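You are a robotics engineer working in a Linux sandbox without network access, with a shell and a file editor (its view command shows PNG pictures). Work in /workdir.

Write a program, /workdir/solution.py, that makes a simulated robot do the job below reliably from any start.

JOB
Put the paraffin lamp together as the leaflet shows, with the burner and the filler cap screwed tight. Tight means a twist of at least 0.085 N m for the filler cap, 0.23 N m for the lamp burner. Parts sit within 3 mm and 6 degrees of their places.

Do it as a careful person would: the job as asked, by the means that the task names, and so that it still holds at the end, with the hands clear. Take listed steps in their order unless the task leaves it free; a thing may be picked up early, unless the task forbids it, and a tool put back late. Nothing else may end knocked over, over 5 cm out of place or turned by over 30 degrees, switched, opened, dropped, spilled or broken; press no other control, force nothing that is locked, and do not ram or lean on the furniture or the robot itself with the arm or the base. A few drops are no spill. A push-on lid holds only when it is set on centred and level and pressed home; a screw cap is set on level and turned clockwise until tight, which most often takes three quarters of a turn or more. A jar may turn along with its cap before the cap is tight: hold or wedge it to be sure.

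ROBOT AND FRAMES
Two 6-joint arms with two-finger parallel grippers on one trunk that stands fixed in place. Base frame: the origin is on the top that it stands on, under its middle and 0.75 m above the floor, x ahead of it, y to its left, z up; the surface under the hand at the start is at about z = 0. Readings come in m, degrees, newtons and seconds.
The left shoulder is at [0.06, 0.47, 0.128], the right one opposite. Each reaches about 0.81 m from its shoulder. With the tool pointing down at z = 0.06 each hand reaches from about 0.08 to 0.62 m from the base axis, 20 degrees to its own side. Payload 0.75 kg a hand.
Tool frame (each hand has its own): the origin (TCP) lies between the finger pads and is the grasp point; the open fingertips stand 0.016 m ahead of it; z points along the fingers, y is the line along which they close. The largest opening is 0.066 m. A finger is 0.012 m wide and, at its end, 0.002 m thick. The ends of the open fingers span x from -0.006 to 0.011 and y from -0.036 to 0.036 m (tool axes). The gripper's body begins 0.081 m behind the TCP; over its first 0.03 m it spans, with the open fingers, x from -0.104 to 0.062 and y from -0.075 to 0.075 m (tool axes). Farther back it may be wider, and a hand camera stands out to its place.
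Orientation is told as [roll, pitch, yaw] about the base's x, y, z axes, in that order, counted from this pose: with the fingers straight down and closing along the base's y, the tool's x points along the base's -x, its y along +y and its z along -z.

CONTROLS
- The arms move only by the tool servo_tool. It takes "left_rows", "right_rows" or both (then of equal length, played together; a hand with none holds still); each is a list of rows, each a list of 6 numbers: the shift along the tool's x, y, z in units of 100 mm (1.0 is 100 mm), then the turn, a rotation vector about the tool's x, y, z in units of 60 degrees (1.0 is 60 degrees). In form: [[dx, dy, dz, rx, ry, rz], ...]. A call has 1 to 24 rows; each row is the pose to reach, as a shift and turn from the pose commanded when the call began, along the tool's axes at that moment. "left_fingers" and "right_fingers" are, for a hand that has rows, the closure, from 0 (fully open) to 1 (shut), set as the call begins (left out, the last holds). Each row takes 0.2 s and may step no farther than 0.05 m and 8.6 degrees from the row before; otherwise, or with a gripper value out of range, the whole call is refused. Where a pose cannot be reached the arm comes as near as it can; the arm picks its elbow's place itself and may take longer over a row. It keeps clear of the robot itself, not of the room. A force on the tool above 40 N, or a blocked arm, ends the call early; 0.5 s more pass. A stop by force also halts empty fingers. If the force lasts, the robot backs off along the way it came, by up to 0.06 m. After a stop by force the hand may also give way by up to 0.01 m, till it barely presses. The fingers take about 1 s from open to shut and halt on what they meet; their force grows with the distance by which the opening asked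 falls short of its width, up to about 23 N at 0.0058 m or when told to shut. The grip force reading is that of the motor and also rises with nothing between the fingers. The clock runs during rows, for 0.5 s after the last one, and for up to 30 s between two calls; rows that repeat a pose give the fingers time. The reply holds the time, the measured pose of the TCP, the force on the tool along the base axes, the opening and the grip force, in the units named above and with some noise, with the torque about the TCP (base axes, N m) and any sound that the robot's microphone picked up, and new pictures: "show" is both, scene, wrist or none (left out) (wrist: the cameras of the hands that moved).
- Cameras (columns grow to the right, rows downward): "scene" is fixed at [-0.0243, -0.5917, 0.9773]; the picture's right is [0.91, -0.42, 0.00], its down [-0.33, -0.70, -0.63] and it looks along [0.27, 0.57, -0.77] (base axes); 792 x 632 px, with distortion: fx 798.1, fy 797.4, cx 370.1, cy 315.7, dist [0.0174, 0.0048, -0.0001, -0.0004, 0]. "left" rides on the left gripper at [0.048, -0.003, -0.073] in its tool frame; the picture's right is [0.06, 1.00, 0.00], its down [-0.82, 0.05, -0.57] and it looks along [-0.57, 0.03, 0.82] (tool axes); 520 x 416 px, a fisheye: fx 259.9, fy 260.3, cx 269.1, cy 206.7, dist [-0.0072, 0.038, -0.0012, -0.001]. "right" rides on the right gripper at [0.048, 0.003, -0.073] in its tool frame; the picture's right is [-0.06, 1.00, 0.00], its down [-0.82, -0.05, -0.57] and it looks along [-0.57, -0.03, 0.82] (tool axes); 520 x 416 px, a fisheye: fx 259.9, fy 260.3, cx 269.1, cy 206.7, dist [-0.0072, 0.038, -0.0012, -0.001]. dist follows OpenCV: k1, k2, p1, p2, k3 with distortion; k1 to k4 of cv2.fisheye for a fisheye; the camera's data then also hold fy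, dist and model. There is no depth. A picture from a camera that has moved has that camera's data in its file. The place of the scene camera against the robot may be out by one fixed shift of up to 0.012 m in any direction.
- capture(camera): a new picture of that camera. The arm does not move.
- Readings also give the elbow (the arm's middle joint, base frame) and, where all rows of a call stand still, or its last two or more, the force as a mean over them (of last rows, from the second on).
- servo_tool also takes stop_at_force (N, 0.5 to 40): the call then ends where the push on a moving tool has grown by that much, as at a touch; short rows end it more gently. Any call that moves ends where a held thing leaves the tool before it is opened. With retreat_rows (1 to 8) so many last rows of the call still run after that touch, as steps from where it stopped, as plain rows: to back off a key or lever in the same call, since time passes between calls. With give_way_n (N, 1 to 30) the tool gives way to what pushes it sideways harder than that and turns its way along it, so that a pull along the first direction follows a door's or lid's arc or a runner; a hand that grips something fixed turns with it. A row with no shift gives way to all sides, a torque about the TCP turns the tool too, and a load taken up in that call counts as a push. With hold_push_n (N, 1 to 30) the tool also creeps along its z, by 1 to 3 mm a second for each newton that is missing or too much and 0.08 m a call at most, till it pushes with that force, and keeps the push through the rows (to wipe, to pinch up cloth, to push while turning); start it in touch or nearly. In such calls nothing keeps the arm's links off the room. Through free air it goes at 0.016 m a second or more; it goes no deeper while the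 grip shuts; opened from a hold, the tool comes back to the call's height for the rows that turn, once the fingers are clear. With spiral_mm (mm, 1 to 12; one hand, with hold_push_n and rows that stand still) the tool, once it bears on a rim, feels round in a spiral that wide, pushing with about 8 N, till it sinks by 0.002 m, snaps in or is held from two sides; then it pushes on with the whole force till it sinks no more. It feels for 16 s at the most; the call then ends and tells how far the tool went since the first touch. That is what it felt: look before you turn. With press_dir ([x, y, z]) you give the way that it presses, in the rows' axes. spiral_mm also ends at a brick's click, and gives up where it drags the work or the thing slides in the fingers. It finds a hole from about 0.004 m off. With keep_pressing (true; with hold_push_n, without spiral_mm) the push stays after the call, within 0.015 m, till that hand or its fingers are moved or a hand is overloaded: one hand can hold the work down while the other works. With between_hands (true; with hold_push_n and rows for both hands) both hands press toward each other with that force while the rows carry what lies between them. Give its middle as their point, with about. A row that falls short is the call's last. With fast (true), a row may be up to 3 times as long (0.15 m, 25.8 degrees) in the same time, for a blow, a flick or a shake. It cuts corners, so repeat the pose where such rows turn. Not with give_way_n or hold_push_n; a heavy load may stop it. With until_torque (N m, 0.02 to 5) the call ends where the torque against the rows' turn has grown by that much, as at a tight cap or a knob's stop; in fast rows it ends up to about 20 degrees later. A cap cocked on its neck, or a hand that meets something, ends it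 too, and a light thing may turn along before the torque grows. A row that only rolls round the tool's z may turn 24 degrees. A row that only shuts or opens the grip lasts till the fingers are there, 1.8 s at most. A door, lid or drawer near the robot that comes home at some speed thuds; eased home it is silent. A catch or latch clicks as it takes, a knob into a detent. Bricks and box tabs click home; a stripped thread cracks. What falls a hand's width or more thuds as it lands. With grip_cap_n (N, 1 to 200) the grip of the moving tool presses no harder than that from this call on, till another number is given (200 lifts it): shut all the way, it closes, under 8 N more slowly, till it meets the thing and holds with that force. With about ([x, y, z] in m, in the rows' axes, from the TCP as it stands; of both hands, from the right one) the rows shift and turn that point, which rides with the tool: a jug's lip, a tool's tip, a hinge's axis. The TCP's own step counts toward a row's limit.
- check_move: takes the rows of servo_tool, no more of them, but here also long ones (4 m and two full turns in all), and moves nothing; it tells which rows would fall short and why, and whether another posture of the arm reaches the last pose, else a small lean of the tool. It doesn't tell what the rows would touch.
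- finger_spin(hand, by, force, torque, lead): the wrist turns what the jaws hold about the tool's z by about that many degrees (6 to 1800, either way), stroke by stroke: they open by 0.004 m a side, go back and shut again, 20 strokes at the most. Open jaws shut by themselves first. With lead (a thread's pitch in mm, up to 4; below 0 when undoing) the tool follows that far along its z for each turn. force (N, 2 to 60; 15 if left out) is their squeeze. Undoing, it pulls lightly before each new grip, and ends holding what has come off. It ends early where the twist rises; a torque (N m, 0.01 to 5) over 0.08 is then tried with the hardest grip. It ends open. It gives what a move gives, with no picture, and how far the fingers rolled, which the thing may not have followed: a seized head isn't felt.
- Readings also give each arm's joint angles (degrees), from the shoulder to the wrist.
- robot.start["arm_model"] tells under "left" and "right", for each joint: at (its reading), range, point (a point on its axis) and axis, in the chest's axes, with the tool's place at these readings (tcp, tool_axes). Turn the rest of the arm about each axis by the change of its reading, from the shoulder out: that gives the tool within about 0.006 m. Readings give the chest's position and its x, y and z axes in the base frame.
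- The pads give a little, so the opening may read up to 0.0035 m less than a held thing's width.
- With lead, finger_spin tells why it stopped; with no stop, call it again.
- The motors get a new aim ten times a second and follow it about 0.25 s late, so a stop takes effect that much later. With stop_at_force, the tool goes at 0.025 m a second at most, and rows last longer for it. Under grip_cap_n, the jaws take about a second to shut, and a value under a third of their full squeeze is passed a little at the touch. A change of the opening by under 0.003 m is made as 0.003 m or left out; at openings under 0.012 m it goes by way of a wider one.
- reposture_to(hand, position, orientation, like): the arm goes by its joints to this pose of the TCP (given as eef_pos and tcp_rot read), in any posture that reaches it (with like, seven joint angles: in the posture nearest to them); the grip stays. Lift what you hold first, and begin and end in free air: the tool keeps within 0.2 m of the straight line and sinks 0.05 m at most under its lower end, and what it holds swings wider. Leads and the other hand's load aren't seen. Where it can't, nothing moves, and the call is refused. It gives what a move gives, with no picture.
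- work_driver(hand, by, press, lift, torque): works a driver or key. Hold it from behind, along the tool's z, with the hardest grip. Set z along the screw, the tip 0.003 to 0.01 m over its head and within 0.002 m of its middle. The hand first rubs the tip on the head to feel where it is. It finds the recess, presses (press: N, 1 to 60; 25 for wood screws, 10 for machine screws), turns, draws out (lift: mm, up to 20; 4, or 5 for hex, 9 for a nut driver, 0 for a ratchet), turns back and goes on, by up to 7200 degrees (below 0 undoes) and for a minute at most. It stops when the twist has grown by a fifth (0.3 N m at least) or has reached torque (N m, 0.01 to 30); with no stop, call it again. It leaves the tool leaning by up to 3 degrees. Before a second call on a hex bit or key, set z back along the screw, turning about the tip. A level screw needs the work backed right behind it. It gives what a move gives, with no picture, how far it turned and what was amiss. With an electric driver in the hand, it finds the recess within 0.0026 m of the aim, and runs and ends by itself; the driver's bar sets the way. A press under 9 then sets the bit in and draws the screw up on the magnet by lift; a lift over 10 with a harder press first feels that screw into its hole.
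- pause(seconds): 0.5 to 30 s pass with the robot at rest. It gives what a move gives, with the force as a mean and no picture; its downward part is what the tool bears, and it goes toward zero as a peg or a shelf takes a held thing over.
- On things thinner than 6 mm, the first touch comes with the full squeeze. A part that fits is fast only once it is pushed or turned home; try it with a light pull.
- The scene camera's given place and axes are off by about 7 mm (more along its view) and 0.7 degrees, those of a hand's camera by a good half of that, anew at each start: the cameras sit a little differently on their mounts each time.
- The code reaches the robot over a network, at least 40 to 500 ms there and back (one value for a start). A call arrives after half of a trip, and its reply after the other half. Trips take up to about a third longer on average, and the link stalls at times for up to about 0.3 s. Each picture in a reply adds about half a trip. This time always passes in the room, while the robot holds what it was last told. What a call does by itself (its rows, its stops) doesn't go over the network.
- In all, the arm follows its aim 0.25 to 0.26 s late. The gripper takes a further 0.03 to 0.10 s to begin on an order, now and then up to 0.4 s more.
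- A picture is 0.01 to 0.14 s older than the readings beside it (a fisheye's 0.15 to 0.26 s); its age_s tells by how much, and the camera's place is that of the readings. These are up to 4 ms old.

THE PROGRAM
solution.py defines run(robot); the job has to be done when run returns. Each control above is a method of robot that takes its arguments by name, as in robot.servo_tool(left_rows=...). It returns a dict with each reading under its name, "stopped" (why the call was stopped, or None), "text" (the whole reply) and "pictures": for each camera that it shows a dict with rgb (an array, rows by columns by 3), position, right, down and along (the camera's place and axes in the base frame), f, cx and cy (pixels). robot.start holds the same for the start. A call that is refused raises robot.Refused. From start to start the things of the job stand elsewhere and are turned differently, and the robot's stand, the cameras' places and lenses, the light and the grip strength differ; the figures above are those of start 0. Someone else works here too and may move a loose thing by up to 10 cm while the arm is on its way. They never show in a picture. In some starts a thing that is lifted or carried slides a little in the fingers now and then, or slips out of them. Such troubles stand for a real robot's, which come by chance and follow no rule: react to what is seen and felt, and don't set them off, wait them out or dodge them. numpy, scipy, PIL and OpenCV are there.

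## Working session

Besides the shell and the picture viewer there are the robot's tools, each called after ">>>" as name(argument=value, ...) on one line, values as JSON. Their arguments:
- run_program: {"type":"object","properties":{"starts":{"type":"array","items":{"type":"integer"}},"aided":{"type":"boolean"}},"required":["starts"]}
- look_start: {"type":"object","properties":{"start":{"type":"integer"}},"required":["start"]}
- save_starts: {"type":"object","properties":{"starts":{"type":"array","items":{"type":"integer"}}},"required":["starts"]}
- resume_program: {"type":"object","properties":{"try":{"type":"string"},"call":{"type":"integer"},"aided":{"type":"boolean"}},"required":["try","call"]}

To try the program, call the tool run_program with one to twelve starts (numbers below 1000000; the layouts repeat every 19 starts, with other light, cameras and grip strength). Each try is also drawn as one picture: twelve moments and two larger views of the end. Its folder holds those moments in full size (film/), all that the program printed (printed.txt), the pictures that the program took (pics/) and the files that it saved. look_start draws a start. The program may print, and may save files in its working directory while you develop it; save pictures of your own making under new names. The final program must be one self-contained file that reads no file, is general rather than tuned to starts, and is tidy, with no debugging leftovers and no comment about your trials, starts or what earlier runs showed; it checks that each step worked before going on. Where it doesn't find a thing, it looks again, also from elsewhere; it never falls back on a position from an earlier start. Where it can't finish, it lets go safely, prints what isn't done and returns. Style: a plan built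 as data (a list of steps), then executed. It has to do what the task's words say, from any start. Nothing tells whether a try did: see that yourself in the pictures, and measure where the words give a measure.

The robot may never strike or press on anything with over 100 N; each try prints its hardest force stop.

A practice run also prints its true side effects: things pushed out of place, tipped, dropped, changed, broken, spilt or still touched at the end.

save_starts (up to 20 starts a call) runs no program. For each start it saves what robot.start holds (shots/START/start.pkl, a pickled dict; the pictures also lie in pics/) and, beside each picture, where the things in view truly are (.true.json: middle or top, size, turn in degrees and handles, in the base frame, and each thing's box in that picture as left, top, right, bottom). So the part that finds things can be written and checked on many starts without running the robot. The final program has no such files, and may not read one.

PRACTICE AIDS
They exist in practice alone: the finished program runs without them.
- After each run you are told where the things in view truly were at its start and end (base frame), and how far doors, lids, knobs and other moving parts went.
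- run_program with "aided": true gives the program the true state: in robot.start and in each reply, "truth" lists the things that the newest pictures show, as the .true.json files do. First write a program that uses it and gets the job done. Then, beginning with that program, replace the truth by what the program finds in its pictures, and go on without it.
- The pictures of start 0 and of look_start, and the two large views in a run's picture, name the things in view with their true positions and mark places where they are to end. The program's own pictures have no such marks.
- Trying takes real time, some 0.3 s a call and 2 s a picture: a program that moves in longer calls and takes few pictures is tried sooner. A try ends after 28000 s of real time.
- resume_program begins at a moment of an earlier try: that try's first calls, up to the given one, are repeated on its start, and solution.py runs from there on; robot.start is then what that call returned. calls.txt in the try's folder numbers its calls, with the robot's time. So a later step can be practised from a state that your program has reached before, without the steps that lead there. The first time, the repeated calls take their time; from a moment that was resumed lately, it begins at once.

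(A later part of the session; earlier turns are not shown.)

>>> run_program(starts=[399,400,401,402,403,404,405,406,407])

```text
start 399: the program ran to its end; ended at 1422 s after 672 calls; force stops 0; side effects: none; picture: runs/052_start399/film.png
truly, at the start (base frame, m): round wick middle [0.223, 0.332, 0.039], turned 4.0 degrees; flame spreader middle [0.381, -0.257, 0.03], turned 115.0 degrees; shade ring middle [0.426, -0.089, 0.026], turned 64.0 degrees; lamp chimney middle [0.145, 0.314, 0.067], turned -162.0 degrees; opal lamp shade middle [0.38, 0.36, 0.052], turned -90.0 degrees; filler cap middle [0.224, 0.424, 0.019], turned 106.0 degrees; lamp burner middle [0.252, -0.054, 0.037], turned -79.0 degrees; khaki shorts middle [0.341, -0.424, 0.034], its own corners (two of the hem, then the upper outer ends) [[0.351, -0.378, 0.001], [0.222, -0.387, 0.001], [0.223, -0.491, 0.006], [0.371, -0.517, 0.002]], the middle of its top edge [0.265, -0.444, 0.001], 18% lying open; lamp font middle [0.29, 0.09, 0.095], turned -90.0 degrees; paraffin lamp leaflet middle [0.621, 0.318, 0.133], turned -87.0 degrees; lamp board middle [0.32, 0.09, 0.012], turned -90.0 degrees
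truly, at the end (base frame, m): shade ring middle [0.29, 0.091, 0.168], turned 114.0 degrees; lamp chimney middle [0.289, 0.091, 0.221], turned -160.0 degrees; opal lamp shade middle [0.289, 0.09, 0.213], turned -136.0 degrees; filler cap middle [0.289, 0.039, 0.128], turned 47.0 degrees; lamp burner middle [0.288, 0.091, 0.145], turned -74.0 degrees; khaki shorts middle [0.341, -0.424, 0.034], its own corners (two of the hem, then the upper outer ends) [[0.351, -0.378, 0.001], [0.222, -0.387, 0.001], [0.223, -0.491, 0.006], [0.371, -0.517, 0.002]], the middle of its top edge [0.265, -0.444, 0.001], 18% lying open
filler cap: tight at 0.18 N m after 764 degrees
filler cap: in place within 0.4 mm and 0.6 degrees
wick: in place within 0.8 mm and 1.9 degrees
burner: tight at 0.39 N m after 744 degrees
burner: in place within 0.5 mm and 0.6 degrees
flame spreader: in place within 0.9 mm and 0.4 degrees
shade ring: in place within 0.9 mm and 0.7 degrees
chimney: in place within 0.5 mm and 0.3 degrees
shade: in place within 1.0 mm and 0.6 degrees
The lamp is put together.

start 400: the program ran to its end; ended at 1795 s after 846 calls; force stops 0; side effects: none; picture: runs/052_start400/film.png
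truly, at the start (base frame, m): round wick middle [0.146, -0.045, 0.027], turned -167.0 degrees; flame spreader middle [0.48, -0.053, 0.018], turned 56.0 degrees; shade ring middle [0.465, -0.179, 0.026], turned 178.0 degrees; lamp chimney middle [0.432, 0.154, 0.079], turned -156.0 degrees; opal lamp shade middle [0.348, 0.399, 0.052], turned 161.0 degrees; filler cap middle [0.254, 0.237, 0.019], turned 165.0 degrees; lamp burner middle [0.313, -0.266, 0.037], turned -163.0 degrees; lamp font middle [0.29, 0.04, 0.095], turned -90.0 degrees; lamp board middle [0.32, 0.04, 0.012], turned -90.0 degrees; paraffin lamp leaflet middle [0.612, 0.324, 0.133], turned -89.0 degrees
truly, at the end (base frame, m): shade ring middle [0.29, 0.04, 0.168], turned -127.0 degrees; lamp chimney middle [0.291, 0.04, 0.221], turned -41.0 degrees; opal lamp shade middle [0.29, 0.041, 0.213], turned 132.0 degrees; filler cap middle [0.289, -0.012, 0.128], turned 131.0 degrees; lamp burner middle [0.289, 0.041, 0.145], turned -134.0 degrees; khaki shorts middle [0.341, -0.474, 0.034], its own corners (two of the hem, then the upper outer ends) [[0.351, -0.428, 0.001], [0.222, -0.437, 0.001], [0.223, -0.541, 0.006], [0.371, -0.567, 0.002]], the middle of its top edge [0.265, -0.494, 0.001], 18% lying open; paraffin lamp leaflet middle [0.612, 0.324, 0.133], turned -89.0 degrees
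filler cap: tight at 0.14 N m after 755 degrees
filler cap: in place within 0.6 mm and 0.3 degrees
wick: in place within 1.0 mm and 1.3 degrees
burner: the burner has moved
burner: tight at 0.29 N m after 737 degrees
burner: in place within 0.6 mm and 0.7 degrees
flame spreader: in place within 0.6 mm and 0.2 degrees
shade ring: in place within 0.2 mm and 0.6 degrees
chimney: the left arm stopped: stopped in row 17 (left hand): the held thing left the tool; the commanded pose is now the measured one
chimney: in place within 0.5 mm and 0.4 degrees
shade: in place within 1.5 mm and 0.1 degrees
The lamp is put together.

start 401: the program ran to its end; ended at 1447 s after 765 calls; force stops 0; side effects: none; picture: runs/052_start401/film.png
truly, at the start (base frame, m): round wick middle [0.417, -0.01, 0.039], turned -39.0 degrees; flame spreader middle [0.395, -0.119, 0.03], turned 178.0 degrees; shade ring middle [0.373, -0.26, 0.026], turned 14.0 degrees; lamp chimney middle [0.063, 0.114, 0.026], turned 108.0 degrees; opal lamp shade middle [0.38, 0.31, 0.052], turned -90.0 degrees; filler cap middle [0.155, 0.279, 0.007], turned 23.0 degrees; lamp burner middle [0.15, 0.183, 0.032], turned 143.0 degrees; lamp font middle [0.29, 0.04, 0.095], turned -90.0 degrees; lamp board middle [0.32, 0.04, 0.012], turned -90.0 degrees; paraffin lamp leaflet middle [0.617, 0.305, 0.133], turned -87.0 degrees
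truly, at the end (base frame, m): shade ring middle [0.287, 0.043, 0.168], turned 81.0 degrees; lamp chimney middle [0.287, 0.042, 0.221], turned 105.0 degrees; opal lamp shade middle [0.288, 0.043, 0.213], turned -114.0 degrees; filler cap middle [0.285, -0.01, 0.128], turned -77.0 degrees; lamp burner middle [0.286, 0.043, 0.145], turned -126.0 degrees; khaki shorts middle [0.341, -0.474, 0.034], its own corners (two of the hem, then the upper outer ends) [[0.351, -0.428, 0.001], [0.222, -0.437, 0.001], [0.223, -0.541, 0.006], [0.371, -0.567, 0.002]], the middle of its top edge [0.265, -0.494, 0.001], 18% lying open
filler cap: tight at 0.12 N m after 750 degrees
filler cap: in place within 0.6 mm and 0.5 degrees
wick: in place within 0.8 mm and 1.1 degrees
burner: tight at 0.35 N m after 724 degrees
burner: in place within 0.5 mm and 0.7 degrees
flame spreader: in place within 0.5 mm and 0.7 degrees
shade ring: in place within 0.7 mm and 0.9 degrees
chimney: in place within 0.6 mm and 0.3 degrees
shade: the left arm stopped: stopped in row 12 (left hand): the held thing left the tool; the commanded pose is now the measured one
shade: in place within 1.1 mm and 0.4 degrees
The lamp is put together.

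start 402: the program ran to its end; ended at 1697 s after 748 calls; force stops 0; side effects: none; picture: runs/052_start402/film.png
truly, at the start (base frame, m): round wick middle [0.135, 0.317, 0.015], turned 90.0 degrees; flame spreader middle [0.371, -0.125, 0.03], turned -91.0 degrees; shade ring middle [0.395, -0.26, 0.026], turned -168.0 degrees; lamp chimney middle [0.211, 0.176, 0.079], turned -135.0 degrees; opal lamp shade middle [0.363, 0.318, 0.052], turned 119.0 degrees; filler cap middle [0.403, 0.142, 0.019], turned 42.0 degrees; lamp burner middle [0.49, -0.08, 0.032], turned -170.0 degrees; lamp font middle [0.29, 0.04, 0.095], turned -90.0 degrees; lamp board middle [0.32, 0.04, 0.012], turned -90.0 degrees; paraffin lamp leaflet middle [0.619, 0.288, 0.133], turned -88.0 degrees
truly, at the end (base frame, m): shade ring middle [0.289, 0.04, 0.168], turned -107.0 degrees; lamp chimney middle [0.289, 0.04, 0.221], turned -129.0 degrees; opal lamp shade middle [0.289, 0.039, 0.213], turned 68.0 degrees; filler cap middle [0.289, -0.011, 0.128], turned 41.0 degrees; lamp burner middle [0.289, 0.041, 0.145], turned -144.0 degrees; khaki shorts middle [0.341, -0.473, 0.034], its own corners (two of the hem, then the upper outer ends) [[0.351, -0.428, 0.001], [0.222, -0.437, 0.001], [0.223, -0.541, 0.006], [0.371, -0.567, 0.002]], the middle of its top edge [0.265, -0.494, 0.001], 18% lying open
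filler cap: tight at 0.19 N m after 750 degrees
filler cap: in place within 0.6 mm and 0.1 degrees
wick: in place within 1.1 mm and 0.2 degrees
burner: tight at 0.37 N m after 724 degrees
burner: in place within 0.6 mm and 0.6 degrees
flame spreader: the flame spreader has moved
flame spreader: in place within 1.0 mm and 0.5 degrees
shade ring: in place within 0.7 mm and 0.6 degrees
chimney: in place within 0.9 mm and 0.5 degrees
shade: in place within 1.0 mm and 0.8 degrees
The lamp is put together.

start 403: the program ran to its end; ended at 2027 s after 1030 calls; force stops 0; side effects: none; picture: runs/052_start403/film.png
truly, at the start (base frame, m): round wick middle [0.452, -0.006, 0.039], turned -179.0 degrees; flame spreader middle [0.149, -0.049, 0.018], turned -169.0 degrees; shade ring middle [0.43, -0.202, 0.026], turned -40.0 degrees; lamp chimney middle [0.209, 0.37, 0.079], turned 45.0 degrees; opal lamp shade middle [0.347, 0.33, 0.052], turned 103.0 degrees; filler cap middle [0.128, 0.233, 0.007], turned -43.0 degrees; lamp burner middle [0.259, -0.11, 0.037], turned -90.0 degrees; lamp font middle [0.29, 0.04, 0.095], turned -90.0 degrees; lamp board middle [0.32, 0.04, 0.012], turned -90.0 degrees; paraffin lamp leaflet middle [0.622, 0.276, 0.133], turned -81.0 degrees
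truly, at the end (base frame, m): shade ring middle [0.291, 0.041, 0.168], turned 33.0 degrees; lamp chimney middle [0.29, 0.04, 0.221], turned 7.0 degrees; opal lamp shade middle [0.29, 0.041, 0.213], turned 46.0 degrees; filler cap middle [0.29, -0.011, 0.128], turned 130.0 degrees; khaki shorts middle [0.341, -0.473, 0.034], its own corners (two of the hem, then the upper outer ends) [[0.351, -0.428, 0.001], [0.222, -0.437, 0.001], [0.223, -0.541, 0.006], [0.371, -0.567, 0.002]], the middle of its top edge [0.265, -0.494, 0.001], 18% lying open
filler cap: tight at 0.13 N m after 769 degrees
filler cap: in place within 0.6 mm and 0.1 degrees
wick: the wick has moved
wick: in place within 0.8 mm and 1.6 degrees
burner: tight at 0.33 N m after 724 degrees
burner: in place within 0.7 mm and 0.7 degrees
flame spreader: in place within 1.4 mm and 1.0 degrees
shade ring: in place within 0.6 mm and 0.6 degrees
chimney: in place within 1.0 mm and 0.2 degrees
shade: in place within 2.5 mm and 0.3 degrees
The lamp is put together.

start 404: the program ran to its end; ended at 1562 s after 753 calls; force stops 0; side effects: none; picture: runs/052_start404/film.png
truly, at the start (base frame, m): round wick middle [0.22, 0.358, 0.039], turned 59.0 degrees; flame spreader middle [0.431, -0.139, 0.03], turned -174.0 degrees; shade ring middle [0.389, -0.294, 0.026], turned -177.0 degrees; lamp chimney middle [0.601, 0.008, 0.026], turned -88.0 degrees; opal lamp shade middle [0.38, 0.31, 0.052], turned -90.0 degrees; filler cap middle [0.206, 0.305, 0.019], turned -109.0 degrees; lamp burner middle [0.154, -0.269, 0.033], turned -139.0 degrees; lamp font middle [0.29, 0.04, 0.095], turned -90.0 degrees; lamp board middle [0.32, 0.04, 0.012], turned -90.0 degrees; paraffin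 lamp leaflet middle [0.622, 0.28, 0.133], turned -90.0 degrees
truly, at the end (base frame, m): shade ring middle [0.29, 0.041, 0.168], turned -100.0 degrees; lamp chimney middle [0.289, 0.041, 0.221], turned -53.0 degrees; opal lamp shade middle [0.29, 0.04, 0.213], turned -143.0 degrees; filler cap middle [0.289, -0.011, 0.128], turned 174.0 degrees; lamp burner middle [0.29, 0.042, 0.145], turned 134.0 degrees; khaki shorts middle [0.341, -0.474, 0.034], its own corners (two of the hem, then the upper outer ends) [[0.351, -0.428, 0.001], [0.222, -0.437, 0.001], [0.223, -0.541, 0.006], [0.371, -0.567, 0.002]], the middle of its top edge [0.265, -0.494, 0.001], 18% lying open
filler cap: the wick has moved
filler cap: tight at 0.12 N m after 730 degrees
filler cap: in place within 0.5 mm and 0.3 degrees
wick: in place within 0.2 mm and 1.5 degrees
burner: tight at 0.36 N m after 717 degrees
burner: in place within 0.6 mm and 0.8 degrees
flame spreader: in place within 0.7 mm and 0.9 degrees
shade ring: in place within 0.5 mm and 0.6 degrees
chimney: in place within 0.6 mm and 0.4 degrees
shade: in place within 1.2 mm and 0.2 degrees
The lamp is put together.

start 405: the program ran to its end; ended at 1540 s after 807 calls; force stops 0; side effects: none; picture: runs/052_start405/film.png
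truly, at the start (base frame, m): round wick middle [0.195, 0.222, 0.039], turned -3.0 degrees; flame spreader middle [0.255, -0.086, 0.03], turned -86.0 degrees; shade ring middle [0.418, -0.249, 0.026], turned -20.0 degrees; lamp chimney middle [0.422, 0.167, 0.079], turned 104.0 degrees; opal lamp shade middle [0.302, 0.388, 0.052], turned -89.0 degrees; filler cap middle [0.141, 0.042, 0.007], turned -113.0 degrees; lamp burner middle [0.426, -0.093, 0.037], turned -109.0 degrees; lamp font middle [0.29, 0.04, 0.095], turned -90.0 degrees; lamp board middle [0.32, 0.04, 0.012], turned -90.0 degrees; paraffin lamp leaflet middle [0.617, 0.287, 0.133], turned -98.0 degrees
truly, at the end (base frame, m): flame spreader middle [0.289, 0.042, 0.175], turned -86.0 degrees; shade ring middle [0.289, 0.043, 0.168], turned 28.0 degrees; lamp chimney middle [0.288, 0.042, 0.221], turned 93.0 degrees; opal lamp shade middle [0.289, 0.042, 0.213], turned -130.0 degrees; filler cap middle [0.289, -0.01, 0.128], turned -139.0 degrees; lamp burner middle [0.288, 0.042, 0.145], turned -86.0 degrees; khaki shorts middle [0.341, -0.473, 0.034], its own corners (two of the hem, then the upper outer ends) [[0.351, -0.428, 0.001], [0.222, -0.437, 0.001], [0.223, -0.541, 0.006], [0.371, -0.567, 0.002]], the middle of its top edge [0.265, -0.494, 0.001], 18% lying open
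filler cap: tight at 0.17 N m after 731 degrees
filler cap: in place within 0.6 mm and 0.7 degrees
wick: in place within 0.2 mm and 1.4 degrees
burner: tight at 0.51 N m after 730 degrees
burner: in place within 0.5 mm and 0.4 degrees
flame spreader: in place within 0.3 mm and 0.1 degrees
shade ring: in place within 0.4 mm and 0.8 degrees
chimney: the left arm stopped: stopped in row 5 (left hand): the held thing left the tool; the commanded pose is now the measured one
chimney: in place within 0.8 mm and 0.1 degrees
shade: in place within 0.9 mm and 0.5 degrees
The lamp is put together.

start 406: the program ran to its end; ended at 1528 s after 767 calls; force stops 0; side effects: none; picture: runs/052_start406/film.png
truly, at the start (base frame, m): round wick middle [0.346, 0.184, 0.039], turned 115.0 degrees; flame spreader middle [0.073, 0.092, 0.012], turned 89.0 degrees; shade ring middle [0.447, -0.14, 0.026], turned 158.0 degrees; lamp chimney middle [0.432, 0.172, 0.079], turned -111.0 degrees; opal lamp shade middle [0.383, 0.401, 0.052], turned 72.0 degrees; filler cap middle [0.179, 0.018, 0.019], turned -163.0 degrees; lamp burner middle [0.196, -0.255, 0.037], turned -162.0 degrees; lamp font middle [0.29, 0.04, 0.095], turned -90.0 degrees; lamp board middle [0.32, 0.04, 0.012], turned -90.0 degrees; paraffin lamp leaflet middle [0.592, 0.279, 0.133], turned -91.0 degrees
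truly, at the end (base frame, m): flame spreader middle [0.289, 0.042, 0.175], turned -31.0 degrees; shade ring middle [0.288, 0.041, 0.168], turned -153.0 degrees; lamp chimney middle [0.289, 0.041, 0.221], turned -142.0 degrees; opal lamp shade middle [0.289, 0.039, 0.213], turned 45.0 degrees; filler cap middle [0.288, -0.01, 0.128], turned -140.0 degrees; lamp burner middle [0.289, 0.042, 0.145], turned -174.0 degrees; khaki shorts middle [0.341, -0.473, 0.034], its own corners (two of the hem, then the upper outer ends) [[0.351, -0.428, 0.001], [0.222, -0.437, 0.001], [0.223, -0.541, 0.006], [0.371, -0.567, 0.002]], the middle of its top edge [0.265, -0.494, 0.001], 18% lying open
filler cap: tight at 0.19 N m after 727 degrees
filler cap: in place within 0.5 mm and 0.5 degrees
wick: in place within 0.5 mm and 1.3 degrees
burner: tight at 0.35 N m after 744 degrees
burner: in place within 0.3 mm and 0.5 degrees
flame spreader: in place within 1.0 mm and 1.3 degrees
shade ring: in place within 1.0 mm and 0.7 degrees
chimney: in place within 0.4 mm and 0.4 degrees
shade: in place within 1.4 mm and 0.6 degrees
The lamp is put together.

start 407: the program ran to its end; ended at 1336 s after 738 calls; force stops 0; side effects: none; picture: runs/052_start407/film.png
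truly, at the start (base frame, m): round wick middle [0.191, 0.243, 0.039], turned 69.0 degrees; flame spreader middle [0.224, -0.27, 0.03], turned -42.0 degrees; shade ring middle [0.466, -0.267, 0.026], turned 142.0 degrees; lamp chimney middle [0.428, 0.112, 0.079], turned -139.0 degrees; opal lamp shade middle [0.353, 0.324, 0.052], turned -95.0 degrees; filler cap middle [0.256, 0.191, 0.019], turned -167.0 degrees; lamp burner middle [0.488, -0.091, 0.032], turned 22.0 degrees; lamp font middle [0.29, 0.04, 0.095], turned -90.0 degrees; lamp board middle [0.32, 0.04, 0.012], turned -90.0 degrees; paraffin lamp leaflet middle [0.627, 0.316, 0.133], turned -80.0 degrees
truly, at the end (base frame, m): shade ring middle [0.288, 0.042, 0.168], turned -141.0 degrees; lamp chimney middle [0.289, 0.043, 0.221], turned -150.0 degrees; opal lamp shade middle [0.289, 0.042, 0.213], turned -127.0 degrees; filler cap middle [0.288, -0.009, 0.128], turned 157.0 degrees; khaki shorts middle [0.341, -0.474, 0.034], its own corners (two of the hem, then the upper outer ends) [[0.351, -0.428, 0.001], [0.222, -0.437, 0.001], [0.223, -0.541, 0.006], [0.371, -0.567, 0.002]], the middle of its top edge [0.265, -0.494, 0.001], 18% lying open
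filler cap: tight at 0.21 N m after 757 degrees
filler cap: in place within 0.6 mm and 0.2 degrees
wick: in place within 1.6 mm and 1.3 degrees
burner: tight at 0.40 N m after 724 degrees
burner: in place within 0.7 mm and 0.6 degrees
flame spreader: in place within 0.6 mm and 0.3 degrees
shade ring: in place within 0.4 mm and 0.9 degrees
chimney: in place within 1.2 mm and 0.5 degrees
shade: in place within 0.9 mm and 0.1 degrees
The lamp is put together.
```

>>> run_program(starts=[408,409,410,411,412,413,414,415,416])

```text
start 408: the program ran to its end; ended at 1476 s after 764 calls; force stops 0; side effects: none; picture: runs/053_start408/film.png
truly, at the start (base frame, m): round wick middle [0.145, 0.191, 0.027], turned 18.0 degrees; flame spreader middle [0.425, -0.309, 0.03], turned -115.0 degrees; shade ring middle [0.448, -0.174, 0.026], turned 48.0 degrees; lamp chimney middle [0.234, 0.293, 0.079], turned -37.0 degrees; opal lamp shade middle [0.39, 0.246, 0.052], turned -80.0 degrees; filler cap middle [0.4, 0.08, 0.019], turned 113.0 degrees; lamp burner middle [0.242, -0.297, 0.037], turned -2.0 degrees; lamp font middle [0.29, 0.04, 0.095], turned -90.0 degrees; lamp board middle [0.32, 0.04, 0.012], turned -90.0 degrees; paraffin lamp leaflet middle [0.603, 0.306, 0.133], turned -86.0 degrees
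truly, at the end (base frame, m): shade ring middle [0.289, 0.043, 0.168], turned 121.0 degrees; lamp chimney middle [0.288, 0.043, 0.221], turned -38.0 degrees; opal lamp shade middle [0.289, 0.044, 0.213], turned -89.0 degrees; filler cap middle [0.289, -0.009, 0.128], turned 148.0 degrees; lamp burner middle [0.289, 0.042, 0.145], turned 11.0 degrees; khaki shorts middle [0.341, -0.474, 0.034], its own corners (two of the hem, then the upper outer ends) [[0.351, -0.428, 0.001], [0.222, -0.437, 0.001], [0.223, -0.541, 0.006], [0.371, -0.567, 0.002]], the middle of its top edge [0.265, -0.494, 0.001], 18% lying open; paraffin lamp leaflet middle [0.603, 0.306, 0.133], turned -86.0 degrees
filler cap: tight at 0.33 N m after 723 degrees
filler cap: in place within 0.7 mm and 0.2 degrees
wick: in place within 0.7 mm and 1.6 degrees
burner: tight at 0.41 N m after 744 degrees
burner: in place within 0.7 mm and 0.3 degrees
flame spreader: in place within 0.8 mm and 0.3 degrees
shade ring: in place within 0.6 mm and 0.5 degrees
chimney: in place within 1.0 mm and 0.6 degrees
shade: in place within 1.4 mm and 0.2 degrees
The lamp is put together.

start 409: the program ran to its end; ended at 1411 s after 750 calls; force stops 0; side effects: none; picture: runs/053_start409/film.png
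truly, at the start (base frame, m): round wick middle [0.141, 0.236, 0.027], turned 33.0 degrees; flame spreader middle [0.418, 0.105, 0.03], turned 151.0 degrees; shade ring middle [0.42, -0.2, 0.026], turned -12.0 degrees; lamp chimney middle [0.594, 0.002, 0.026], turned 77.0 degrees; opal lamp shade middle [0.351, 0.348, 0.052], turned 178.0 degrees; filler cap middle [0.178, 0.181, 0.019], turned -117.0 degrees; lamp burner middle [0.151, 0.055, 0.032], turned 101.0 degrees; khaki shorts middle [0.341, -0.424, 0.034], its own corners (two of the hem, then the upper outer ends) [[0.351, -0.378, 0.001], [0.222, -0.387, 0.001], [0.223, -0.491, 0.006], [0.371, -0.517, 0.002]], the middle of its top edge [0.265, -0.444, 0.001], 18% lying open; lamp font middle [0.29, 0.09, 0.095], turned -90.0 degrees; paraffin lamp leaflet middle [0.599, 0.375, 0.133], turned -86.0 degrees; lamp board middle [0.32, 0.09, 0.012], turned -90.0 degrees
truly, at the end (base frame, m): flame spreader middle [0.29, 0.091, 0.175], turned -133.0 degrees; shade ring middle [0.289, 0.092, 0.168], turned 62.0 degrees; lamp chimney middle [0.29, 0.091, 0.221], turned 100.0 degrees; opal lamp shade middle [0.288, 0.092, 0.213], turned 142.0 degrees; lamp burner middle [0.29, 0.092, 0.145], turned 136.0 degrees; khaki shorts middle [0.341, -0.424, 0.034], its own corners (two of the hem, then the upper outer ends) [[0.351, -0.378, 0.001], [0.222, -0.387, 0.001], [0.223, -0.491, 0.006], [0.371, -0.517, 0.002]], the middle of its top edge [0.265, -0.444, 0.001], 18% lying open; paraffin lamp leaflet middle [0.599, 0.375, 0.133], turned -86.0 degrees
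filler cap: tight at 0.22 N m after 750 degrees
filler cap: in place within 0.6 mm and 0.4 degrees
wick: in place within 0.7 mm and 2.0 degrees
burner: tight at 0.35 N m after 737 degrees
burner: in place within 0.5 mm and 0.4 degrees
flame spreader: in place within 0.4 mm and 0.8 degrees
shade ring: in place within 0.3 mm and 0.7 degrees
chimney: in place within 1.2 mm and 0.7 degrees
shade: in place within 1.3 mm and 0.3 degrees
The lamp is put together.

start 410: the program ran to its end; ended at 1656 s after 724 calls; force stops 0; side effects: none; picture: runs/053_start410/film.png
truly, at the start (base frame, m): round wick middle [0.227, 0.393, 0.039], turned -29.0 degrees; flame spreader middle [0.286, -0.272, 0.03], turned 39.0 degrees; shade ring middle [0.412, -0.267, 0.026], turned 76.0 degrees; lamp chimney middle [0.388, 0.225, 0.079], turned -165.0 degrees; opal lamp shade middle [0.261, 0.267, 0.052], turned -77.0 degrees; filler cap middle [0.186, 0.136, 0.019], turned 24.0 degrees; lamp burner middle [0.177, -0.132, 0.037], turned -112.0 degrees; lamp font middle [0.29, 0.04, 0.095], turned -90.0 degrees; lamp board middle [0.32, 0.04, 0.012], turned -90.0 degrees; paraffin lamp leaflet middle [0.591, 0.298, 0.133], turned -90.0 degrees
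truly, at the end (base frame, m): shade ring middle [0.288, 0.042, 0.168], turned 142.0 degrees; lamp chimney middle [0.287, 0.041, 0.221], turned 158.0 degrees; opal lamp shade middle [0.288, 0.042, 0.213], turned -124.0 degrees; filler cap middle [0.287, -0.01, 0.128], turned 21.0 degrees; lamp burner middle [0.287, 0.042, 0.145], turned -118.0 degrees; khaki shorts middle [0.341, -0.474, 0.034], its own corners (two of the hem, then the upper outer ends) [[0.351, -0.428, 0.001], [0.222, -0.437, 0.001], [0.223, -0.541, 0.006], [0.371, -0.567, 0.002]], the middle of its top edge [0.265, -0.494, 0.001], 18% lying open; paraffin lamp leaflet middle [0.591, 0.298, 0.133], turned -90.0 degrees
filler cap: tight at 0.18 N m after 764 degrees
filler cap: in place within 0.8 mm and 0.3 degrees
wick: in place within 0.7 mm and 1.6 degrees
burner: tight at 0.42 N m after 737 degrees
burner: in place within 0.6 mm and 0.5 degrees
flame spreader: in place within 0.7 mm and 0.5 degrees
shade ring: in place within 1.2 mm and 0.7 degrees
chimney: in place within 1.5 mm and 0.6 degrees
shade: the shade isn't where it should be
shade: in place within 2.1 mm and 0.4 degrees
The lamp is put together.

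start 411: the program ran to its end; ended at 1464 s after 862 calls; force stops 0; side effects: none; picture: runs/053_start411/film.png
truly, at the start (base frame, m): round wick middle [0.127, -0.071, 0.015], turned 89.0 degrees; flame spreader middle [0.323, -0.093, 0.03], turned 156.0 degrees; shade ring middle [0.442, -0.173, 0.026], turned 72.0 degrees; lamp chimney middle [0.141, 0.264, 0.067], turned 131.0 degrees; opal lamp shade middle [0.344, 0.291, 0.052], turned -180.0 degrees; filler cap middle [0.415, 0.104, 0.019], turned 16.0 degrees; lamp burner middle [0.151, -0.24, 0.032], turned 105.0 degrees; lamp font middle [0.29, 0.04, 0.095], turned -90.0 degrees; lamp board middle [0.32, 0.04, 0.012], turned -90.0 degrees; khaki shorts middle [0.341, -0.474, 0.034], its own corners (two of the hem, then the upper outer ends) [[0.351, -0.428, 0.001], [0.222, -0.437, 0.001], [0.223, -0.541, 0.006], [0.371, -0.567, 0.002]], the middle of its top edge [0.265, -0.494, 0.001], 18% lying open; paraffin lamp leaflet middle [0.615, 0.295, 0.133], turned -87.0 degrees
truly, at the end (base frame, m): shade ring middle [0.289, 0.041, 0.168], turned 137.0 degrees; lamp chimney middle [0.289, 0.042, 0.221], turned 131.0 degrees; opal lamp shade middle [0.289, 0.041, 0.213], turned 127.0 degrees; filler cap middle [0.288, -0.01, 0.128], turned 72.0 degrees; lamp burner middle [0.289, 0.041, 0.145], turned -7.0 degrees; khaki shorts middle [0.341, -0.474, 0.034], its own corners (two of the hem, then the upper outer ends) [[0.351, -0.428, 0.001], [0.222, -0.437, 0.001], [0.223, -0.541, 0.006], [0.371, -0.567, 0.002]], the middle of its top edge [0.265, -0.494, 0.001], 18% lying open
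filler cap: tight at 0.18 N m after 840 degrees
filler cap: in place within 0.7 mm and 0.1 degrees
wick: in place within 1.2 mm and 0.4 degrees
burner: tight at 0.36 N m after 717 degrees
burner: in place within 0.5 mm and 0.4 degrees
flame spreader: in place within 1.1 mm and 0.8 degrees
shade ring: in place within 0.8 mm and 0.4 degrees
chimney: in place within 1.5 mm and 0.3 degrees
shade: in place within 1.7 mm and 0.3 degrees
The lamp is put together.

start 412: the program ran to its end; ended at 1431 s after 758 calls; force stops 0; side effects: none; picture: runs/053_start412/film.png
truly, at the start (base frame, m): round wick middle [0.12, -0.043, 0.015], turned 92.0 degrees; flame spreader middle [0.183, -0.184, 0.03], turned 103.0 degrees; shade ring middle [0.465, -0.098, 0.026], turned -90.0 degrees; lamp chimney middle [0.43, 0.042, 0.079], turned 46.0 degrees; opal lamp shade middle [0.33, 0.376, 0.052], turned 154.0 degrees; filler cap middle [0.192, 0.37, 0.019], turned 130.0 degrees; lamp burner middle [0.17, 0.177, 0.037], turned -143.0 degrees; lamp font middle [0.29, 0.04, 0.095], turned -90.0 degrees; lamp board middle [0.32, 0.04, 0.012], turned -90.0 degrees; paraffin lamp leaflet middle [0.61, 0.329, 0.133], turned -86.0 degrees
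truly, at the end (base frame, m): shade ring middle [0.288, 0.042, 0.168], turned -87.0 degrees; lamp chimney middle [0.288, 0.042, 0.221], turned 78.0 degrees; opal lamp shade middle [0.289, 0.042, 0.213], turned 115.0 degrees; filler cap middle [0.288, -0.01, 0.128], turned -101.0 degrees; lamp burner middle [0.288, 0.042, 0.145], turned -119.0 degrees; khaki shorts middle [0.341, -0.474, 0.034], its own corners (two of the hem, then the upper outer ends) [[0.351, -0.428, 0.001], [0.222, -0.437, 0.001], [0.223, -0.541, 0.006], [0.371, -0.567, 0.002]], the middle of its top edge [0.265, -0.494, 0.001], 18% lying open; paraffin lamp leaflet middle [0.61, 0.329, 0.133], turned -86.0 degrees
filler cap: tight at 0.17 N m after 740 degrees
filler cap: in place within 0.5 mm and 0.2 degrees
wick: in place within 0.4 mm and 0.6 degrees
burner: tight at 0.35 N m after 717 degrees
burner: in place within 0.7 mm and 0.9 degrees
flame spreader: in place within 0.5 mm and 1.0 degrees
shade ring: in place within 0.4 mm and 0.8 degrees
chimney: in place within 0.7 mm and 0.9 degrees
shade: in place within 1.6 mm and 0.7 degrees
The lamp is put together.

start 413: the program ran to its end; ended at 1499 s after 723 calls; force stops 0; side effects: none; picture: runs/053_start413/film.png
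truly, at the start (base frame, m): round wick middle [0.191, 0.381, 0.039], turned 119.0 degrees; flame spreader middle [0.416, -0.264, 0.03], turned 15.0 degrees; shade ring middle [0.411, -0.101, 0.026], turned 134.0 degrees; lamp chimney middle [0.24, 0.274, 0.079], turned 36.0 degrees; opal lamp shade middle [0.38, 0.36, 0.052], turned -90.0 degrees; filler cap middle [0.177, 0.055, 0.019], turned 174.0 degrees; lamp burner middle [0.227, -0.07, 0.037], turned 29.0 degrees; lamp font middle [0.29, 0.09, 0.095], turned -90.0 degrees; khaki shorts middle [0.341, -0.424, 0.034], its own corners (two of the hem, then the upper outer ends) [[0.351, -0.378, 0.001], [0.222, -0.387, 0.001], [0.223, -0.491, 0.006], [0.371, -0.517, 0.002]], the middle of its top edge [0.265, -0.444, 0.001], 18% lying open; lamp board middle [0.32, 0.09, 0.012], turned -90.0 degrees; paraffin lamp leaflet middle [0.614, 0.371, 0.133], turned -85.0 degrees
truly, at the end (base frame, m): shade ring middle [0.289, 0.091, 0.168], turned -171.0 degrees; lamp chimney middle [0.289, 0.09, 0.221], turned 30.0 degrees; opal lamp shade middle [0.289, 0.09, 0.213], turned -125.0 degrees; filler cap middle [0.289, 0.039, 0.128], turned 176.0 degrees; khaki shorts middle [0.341, -0.424, 0.034], its own corners (two of the hem, then the upper outer ends) [[0.351, -0.378, 0.001], [0.222, -0.387, 0.001], [0.223, -0.491, 0.006], [0.371, -0.517, 0.002]], the middle of its top edge [0.265, -0.444, 0.001], 18% lying open; paraffin lamp leaflet middle [0.614, 0.371, 0.133], turned -85.0 degrees
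filler cap: tight at 0.12 N m after 730 degrees
filler cap: in place within 0.7 mm and 0.1 degrees
wick: in place within 1.0 mm and 2.2 degrees
burner: tight at 0.39 N m after 724 degrees
burner: in place within 0.5 mm and 0.6 degrees
flame spreader: in place within 1.3 mm and 0.9 degrees
shade ring: in place within 0.5 mm and 0.8 degrees
chimney: in place within 1.3 mm and 0.4 degrees
shade: in place within 2.0 mm and 0.2 degrees
The lamp is put together.

start 414: the program ran to its end; ended at 1357 s after 748 calls; force stops 0; side effects: none; picture: runs/053_start414/film.png
truly, at the start (base frame, m): round wick middle [0.333, -0.059, 0.039], turned 60.0 degrees; flame spreader middle [0.187, -0.028, 0.03], turned 55.0 degrees; shade ring middle [0.459, -0.086, 0.026], turned -87.0 degrees; lamp chimney middle [0.385, 0.225, 0.079], turned -90.0 degrees; opal lamp shade middle [0.377, 0.454, 0.052], turned -43.0 degrees; filler cap middle [0.246, 0.388, 0.019], turned 113.0 degrees; lamp burner middle [0.154, 0.223, 0.032], turned -163.0 degrees; khaki shorts middle [0.341, -0.424, 0.034], its own corners (two of the hem, then the upper outer ends) [[0.351, -0.378, 0.001], [0.222, -0.387, 0.001], [0.223, -0.491, 0.006], [0.371, -0.517, 0.002]], the middle of its top edge [0.265, -0.444, 0.001], 18% lying open; lamp font middle [0.29, 0.09, 0.095], turned -90.0 degrees; paraffin lamp leaflet middle [0.608, 0.35, 0.133], turned -83.0 degrees; lamp board middle [0.32, 0.09, 0.012], turned -90.0 degrees
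truly, at the end (base frame, m): shade ring middle [0.289, 0.091, 0.168], turned -46.0 degrees; lamp chimney middle [0.289, 0.09, 0.221], turned -106.0 degrees; opal lamp shade middle [0.29, 0.091, 0.213], turned -82.0 degrees; filler cap middle [0.289, 0.039, 0.128], turned 67.0 degrees; khaki shorts middle [0.341, -0.424, 0.034], its own corners (two of the hem, then the upper outer ends) [[0.351, -0.378, 0.001], [0.222, -0.387, 0.001], [0.223, -0.491, 0.006], [0.371, -0.517, 0.002]], the middle of its top edge [0.265, -0.444, 0.001], 18% lying open; paraffin lamp leaflet middle [0.608, 0.35, 0.133], turned -83.0 degrees
filler cap: tight at 0.16 N m after 750 degrees
filler cap: in place within 0.8 mm and 0.3 degrees
wick: in place within 0.4 mm and 1.5 degrees
burner: tight at 0.35 N m after 751 degrees
burner: in place within 0.3 mm and 0.3 degrees
flame spreader: in place within 0.6 mm and 0.8 degrees
shade ring: in place within 0.5 mm and 0.7 degrees
chimney: in place within 0.5 mm and 0.3 degrees
shade: in place within 1.2 mm and 0.4 degrees
The lamp is put together.

start 415: the program ran to its end; ended at 1317 s after 709 calls; force stops 0; side effects: none; picture: runs/053_start415/film.png
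truly, at the start (base frame, m): round wick middle [0.125, 0.16, 0.015], turned -88.0 degrees; flame spreader middle [0.412, -0.089, 0.03], turned 27.0 degrees; shade ring middle [0.433, -0.231, 0.026], turned 116.0 degrees; lamp chimney middle [0.357, 0.199, 0.079], turned 89.0 degrees; opal lamp shade middle [0.35, 0.402, 0.052], turned -93.0 degrees; filler cap middle [0.418, 0.277, 0.019], turned -155.0 degrees; lamp burner middle [0.268, -0.259, 0.037], turned 149.0 degrees; lamp font middle [0.29, 0.04, 0.095], turned -90.0 degrees; lamp board middle [0.32, 0.04, 0.012], turned -90.0 degrees; paraffin lamp leaflet middle [0.627, 0.288, 0.133], turned -91.0 degrees
truly, at the end (base frame, m): shade ring middle [0.289, 0.041, 0.168], turned -170.0 degrees; lamp chimney middle [0.288, 0.041, 0.221], turned 60.0 degrees; opal lamp shade middle [0.289, 0.041, 0.213], turned -108.0 degrees; filler cap middle [0.289, -0.01, 0.128], turned -167.0 degrees; lamp burner middle [0.289, 0.043, 0.145], turned 164.0 degrees; khaki shorts middle [0.341, -0.473, 0.034], its own corners (two of the hem, then the upper outer ends) [[0.351, -0.428, 0.001], [0.222, -0.437, 0.001], [0.223, -0.541, 0.006], [0.371, -0.567, 0.002]], the middle of its top edge [0.265, -0.494, 0.001], 18% lying open
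filler cap: tight at 0.14 N m after 750 degrees
filler cap: in place within 0.6 mm and 0.3 degrees
wick: in place within 0.4 mm and 0.5 degrees
burner: tight at 0.31 N m after 744 degrees
burner: in place within 0.2 mm and 0.8 degrees
flame spreader: in place within 0.4 mm and 0.7 degrees
shade ring: in place within 0.4 mm and 0.6 degrees
chimney: in place within 0.6 mm and 0.2 degrees
shade: in place within 1.1 mm and 0.3 degrees
The lamp is put together.

start 416: the program ran to its end; ended at 1453 s after 777 calls; force stops 0; side effects: none; picture: runs/053_start416/film.png
truly, at the start (base frame, m): round wick middle [0.265, 0.36, 0.039], turned 149.0 degrees; flame spreader middle [0.46, 0.043, 0.03], turned 15.0 degrees; shade ring middle [0.482, -0.168, 0.023], turned -120.0 degrees; lamp chimney middle [0.058, 0.117, 0.026], turned -82.0 degrees; opal lamp shade middle [0.38, 0.36, 0.052], turned -90.0 degrees; filler cap middle [0.141, 0.123, 0.007], turned 167.0 degrees; lamp burner middle [0.322, -0.106, 0.037], turned 175.0 degrees; khaki shorts middle [0.341, -0.424, 0.034], its own corners (two of the hem, then the upper outer ends) [[0.351, -0.378, 0.001], [0.222, -0.387, 0.001], [0.223, -0.491, 0.006], [0.371, -0.517, 0.002]], the middle of its top edge [0.265, -0.444, 0.001], 18% lying open; lamp font middle [0.29, 0.09, 0.095], turned -90.0 degrees; lamp board middle [0.32, 0.09, 0.012], turned -90.0 degrees; paraffin lamp leaflet middle [0.609, 0.389, 0.133], turned -83.0 degrees
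truly, at the end (base frame, m): shade ring middle [0.29, 0.09, 0.168], turned -38.0 degrees; lamp chimney middle [0.29, 0.09, 0.221], turned -28.0 degrees; opal lamp shade middle [0.289, 0.089, 0.213], turned -125.0 degrees; filler cap middle [0.289, 0.039, 0.128], turned -75.0 degrees; khaki shorts middle [0.341, -0.424, 0.034], its own corners (two of the hem, then the upper outer ends) [[0.351, -0.378, 0.001], [0.222, -0.387, 0.001], [0.223, -0.491, 0.006], [0.371, -0.517, 0.002]], the middle of its top edge [0.265, -0.444, 0.001], 18% lying open; paraffin lamp leaflet middle [0.609, 0.389, 0.133], turned -83.0 degrees
filler cap: tight at 0.21 N m after 750 degrees
filler cap: in place within 0.6 mm and 0.6 degrees
wick: in place within 0.9 mm and 1.7 degrees
burner: tight at 0.36 N m after 731 degrees
burner: in place within 0.5 mm and 0.6 degrees
flame spreader: in place within 0.9 mm and 0.1 degrees
shade ring: in place within 0.6 mm and 0.7 degrees
chimney: in place within 0.7 mm and 0.4 degrees
shade: in place within 1.5 mm and 0.7 degrees
The lamp is put together.
```

```bash
cd /workdir && cmp solution.py old/sol_052_clean.py && echo same && wc -l solution.py && ls runs | tail -25
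```

```text
same
2129 solution.py
051_start246
051_start251
051_start253
051_start255
051_start256
051_start314
051_start315
052_start399
052_start400
052_start401
052_start402
052_start403
052_start404
052_start405
052_start406
052_start407
053_start408
053_start409
053_start410
053_start411
053_start412
053_start413
053_start414
053_start415
053_start416
```

>>> run_program(starts=[417])

```text
start 417: the program ran to its end; ended at 1346 s after 675 calls; force stops 0; side effects: none; picture: runs/054_start417/film.png
truly, at the start (base frame, m): round wick middle [0.415, 0.08, 0.039], turned 14.0 degrees; flame spreader middle [0.15, -0.077, 0.018], turned 70.0 degrees; shade ring middle [0.453, -0.225, 0.026], turned 121.0 degrees; lamp chimney middle [0.26, 0.209, 0.079], turned 179.0 degrees; opal lamp shade middle [0.38, 0.31, 0.052], turned -90.0 degrees; filler cap middle [0.147, 0.229, 0.007], turned -164.0 degrees; lamp burner middle [0.142, 0.067, 0.025], turned 27.0 degrees; lamp font middle [0.29, 0.04, 0.095], turned -90.0 degrees; lamp board middle [0.32, 0.04, 0.012], turned -90.0 degrees; paraffin lamp leaflet middle [0.626, 0.318, 0.133], turned -100.0 degrees
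truly, at the end (base frame, m): shade ring middle [0.289, 0.042, 0.168], turned -165.0 degrees; lamp chimney middle [0.288, 0.042, 0.221], turned 162.0 degrees; opal lamp shade middle [0.289, 0.041, 0.213], turned -93.0 degrees; filler cap middle [0.288, -0.01, 0.128], turned 77.0 degrees; khaki shorts middle [0.341, -0.473, 0.034], its own corners (two of the hem, then the upper outer ends) [[0.351, -0.428, 0.001], [0.222, -0.437, 0.001], [0.223, -0.541, 0.006], [0.371, -0.567, 0.002]], the middle of its top edge [0.265, -0.494, 0.001], 18% lying open
filler cap: tight at 0.11 N m after 757 degrees
filler cap: in place within 0.6 mm and 0.0 degrees
wick: in place within 0.5 mm and 1.6 degrees
burner: tight at 0.40 N m after 737 degrees
burner: in place within 0.5 mm and 0.5 degrees
flame spreader: in place within 0.5 mm and 1.1 degrees
shade ring: in place within 0.5 mm and 0.4 degrees
chimney: in place within 0.8 mm and 0.6 degrees
shade: in place within 1.1 mm and 0.5 degrees
The lamp is put together.
```

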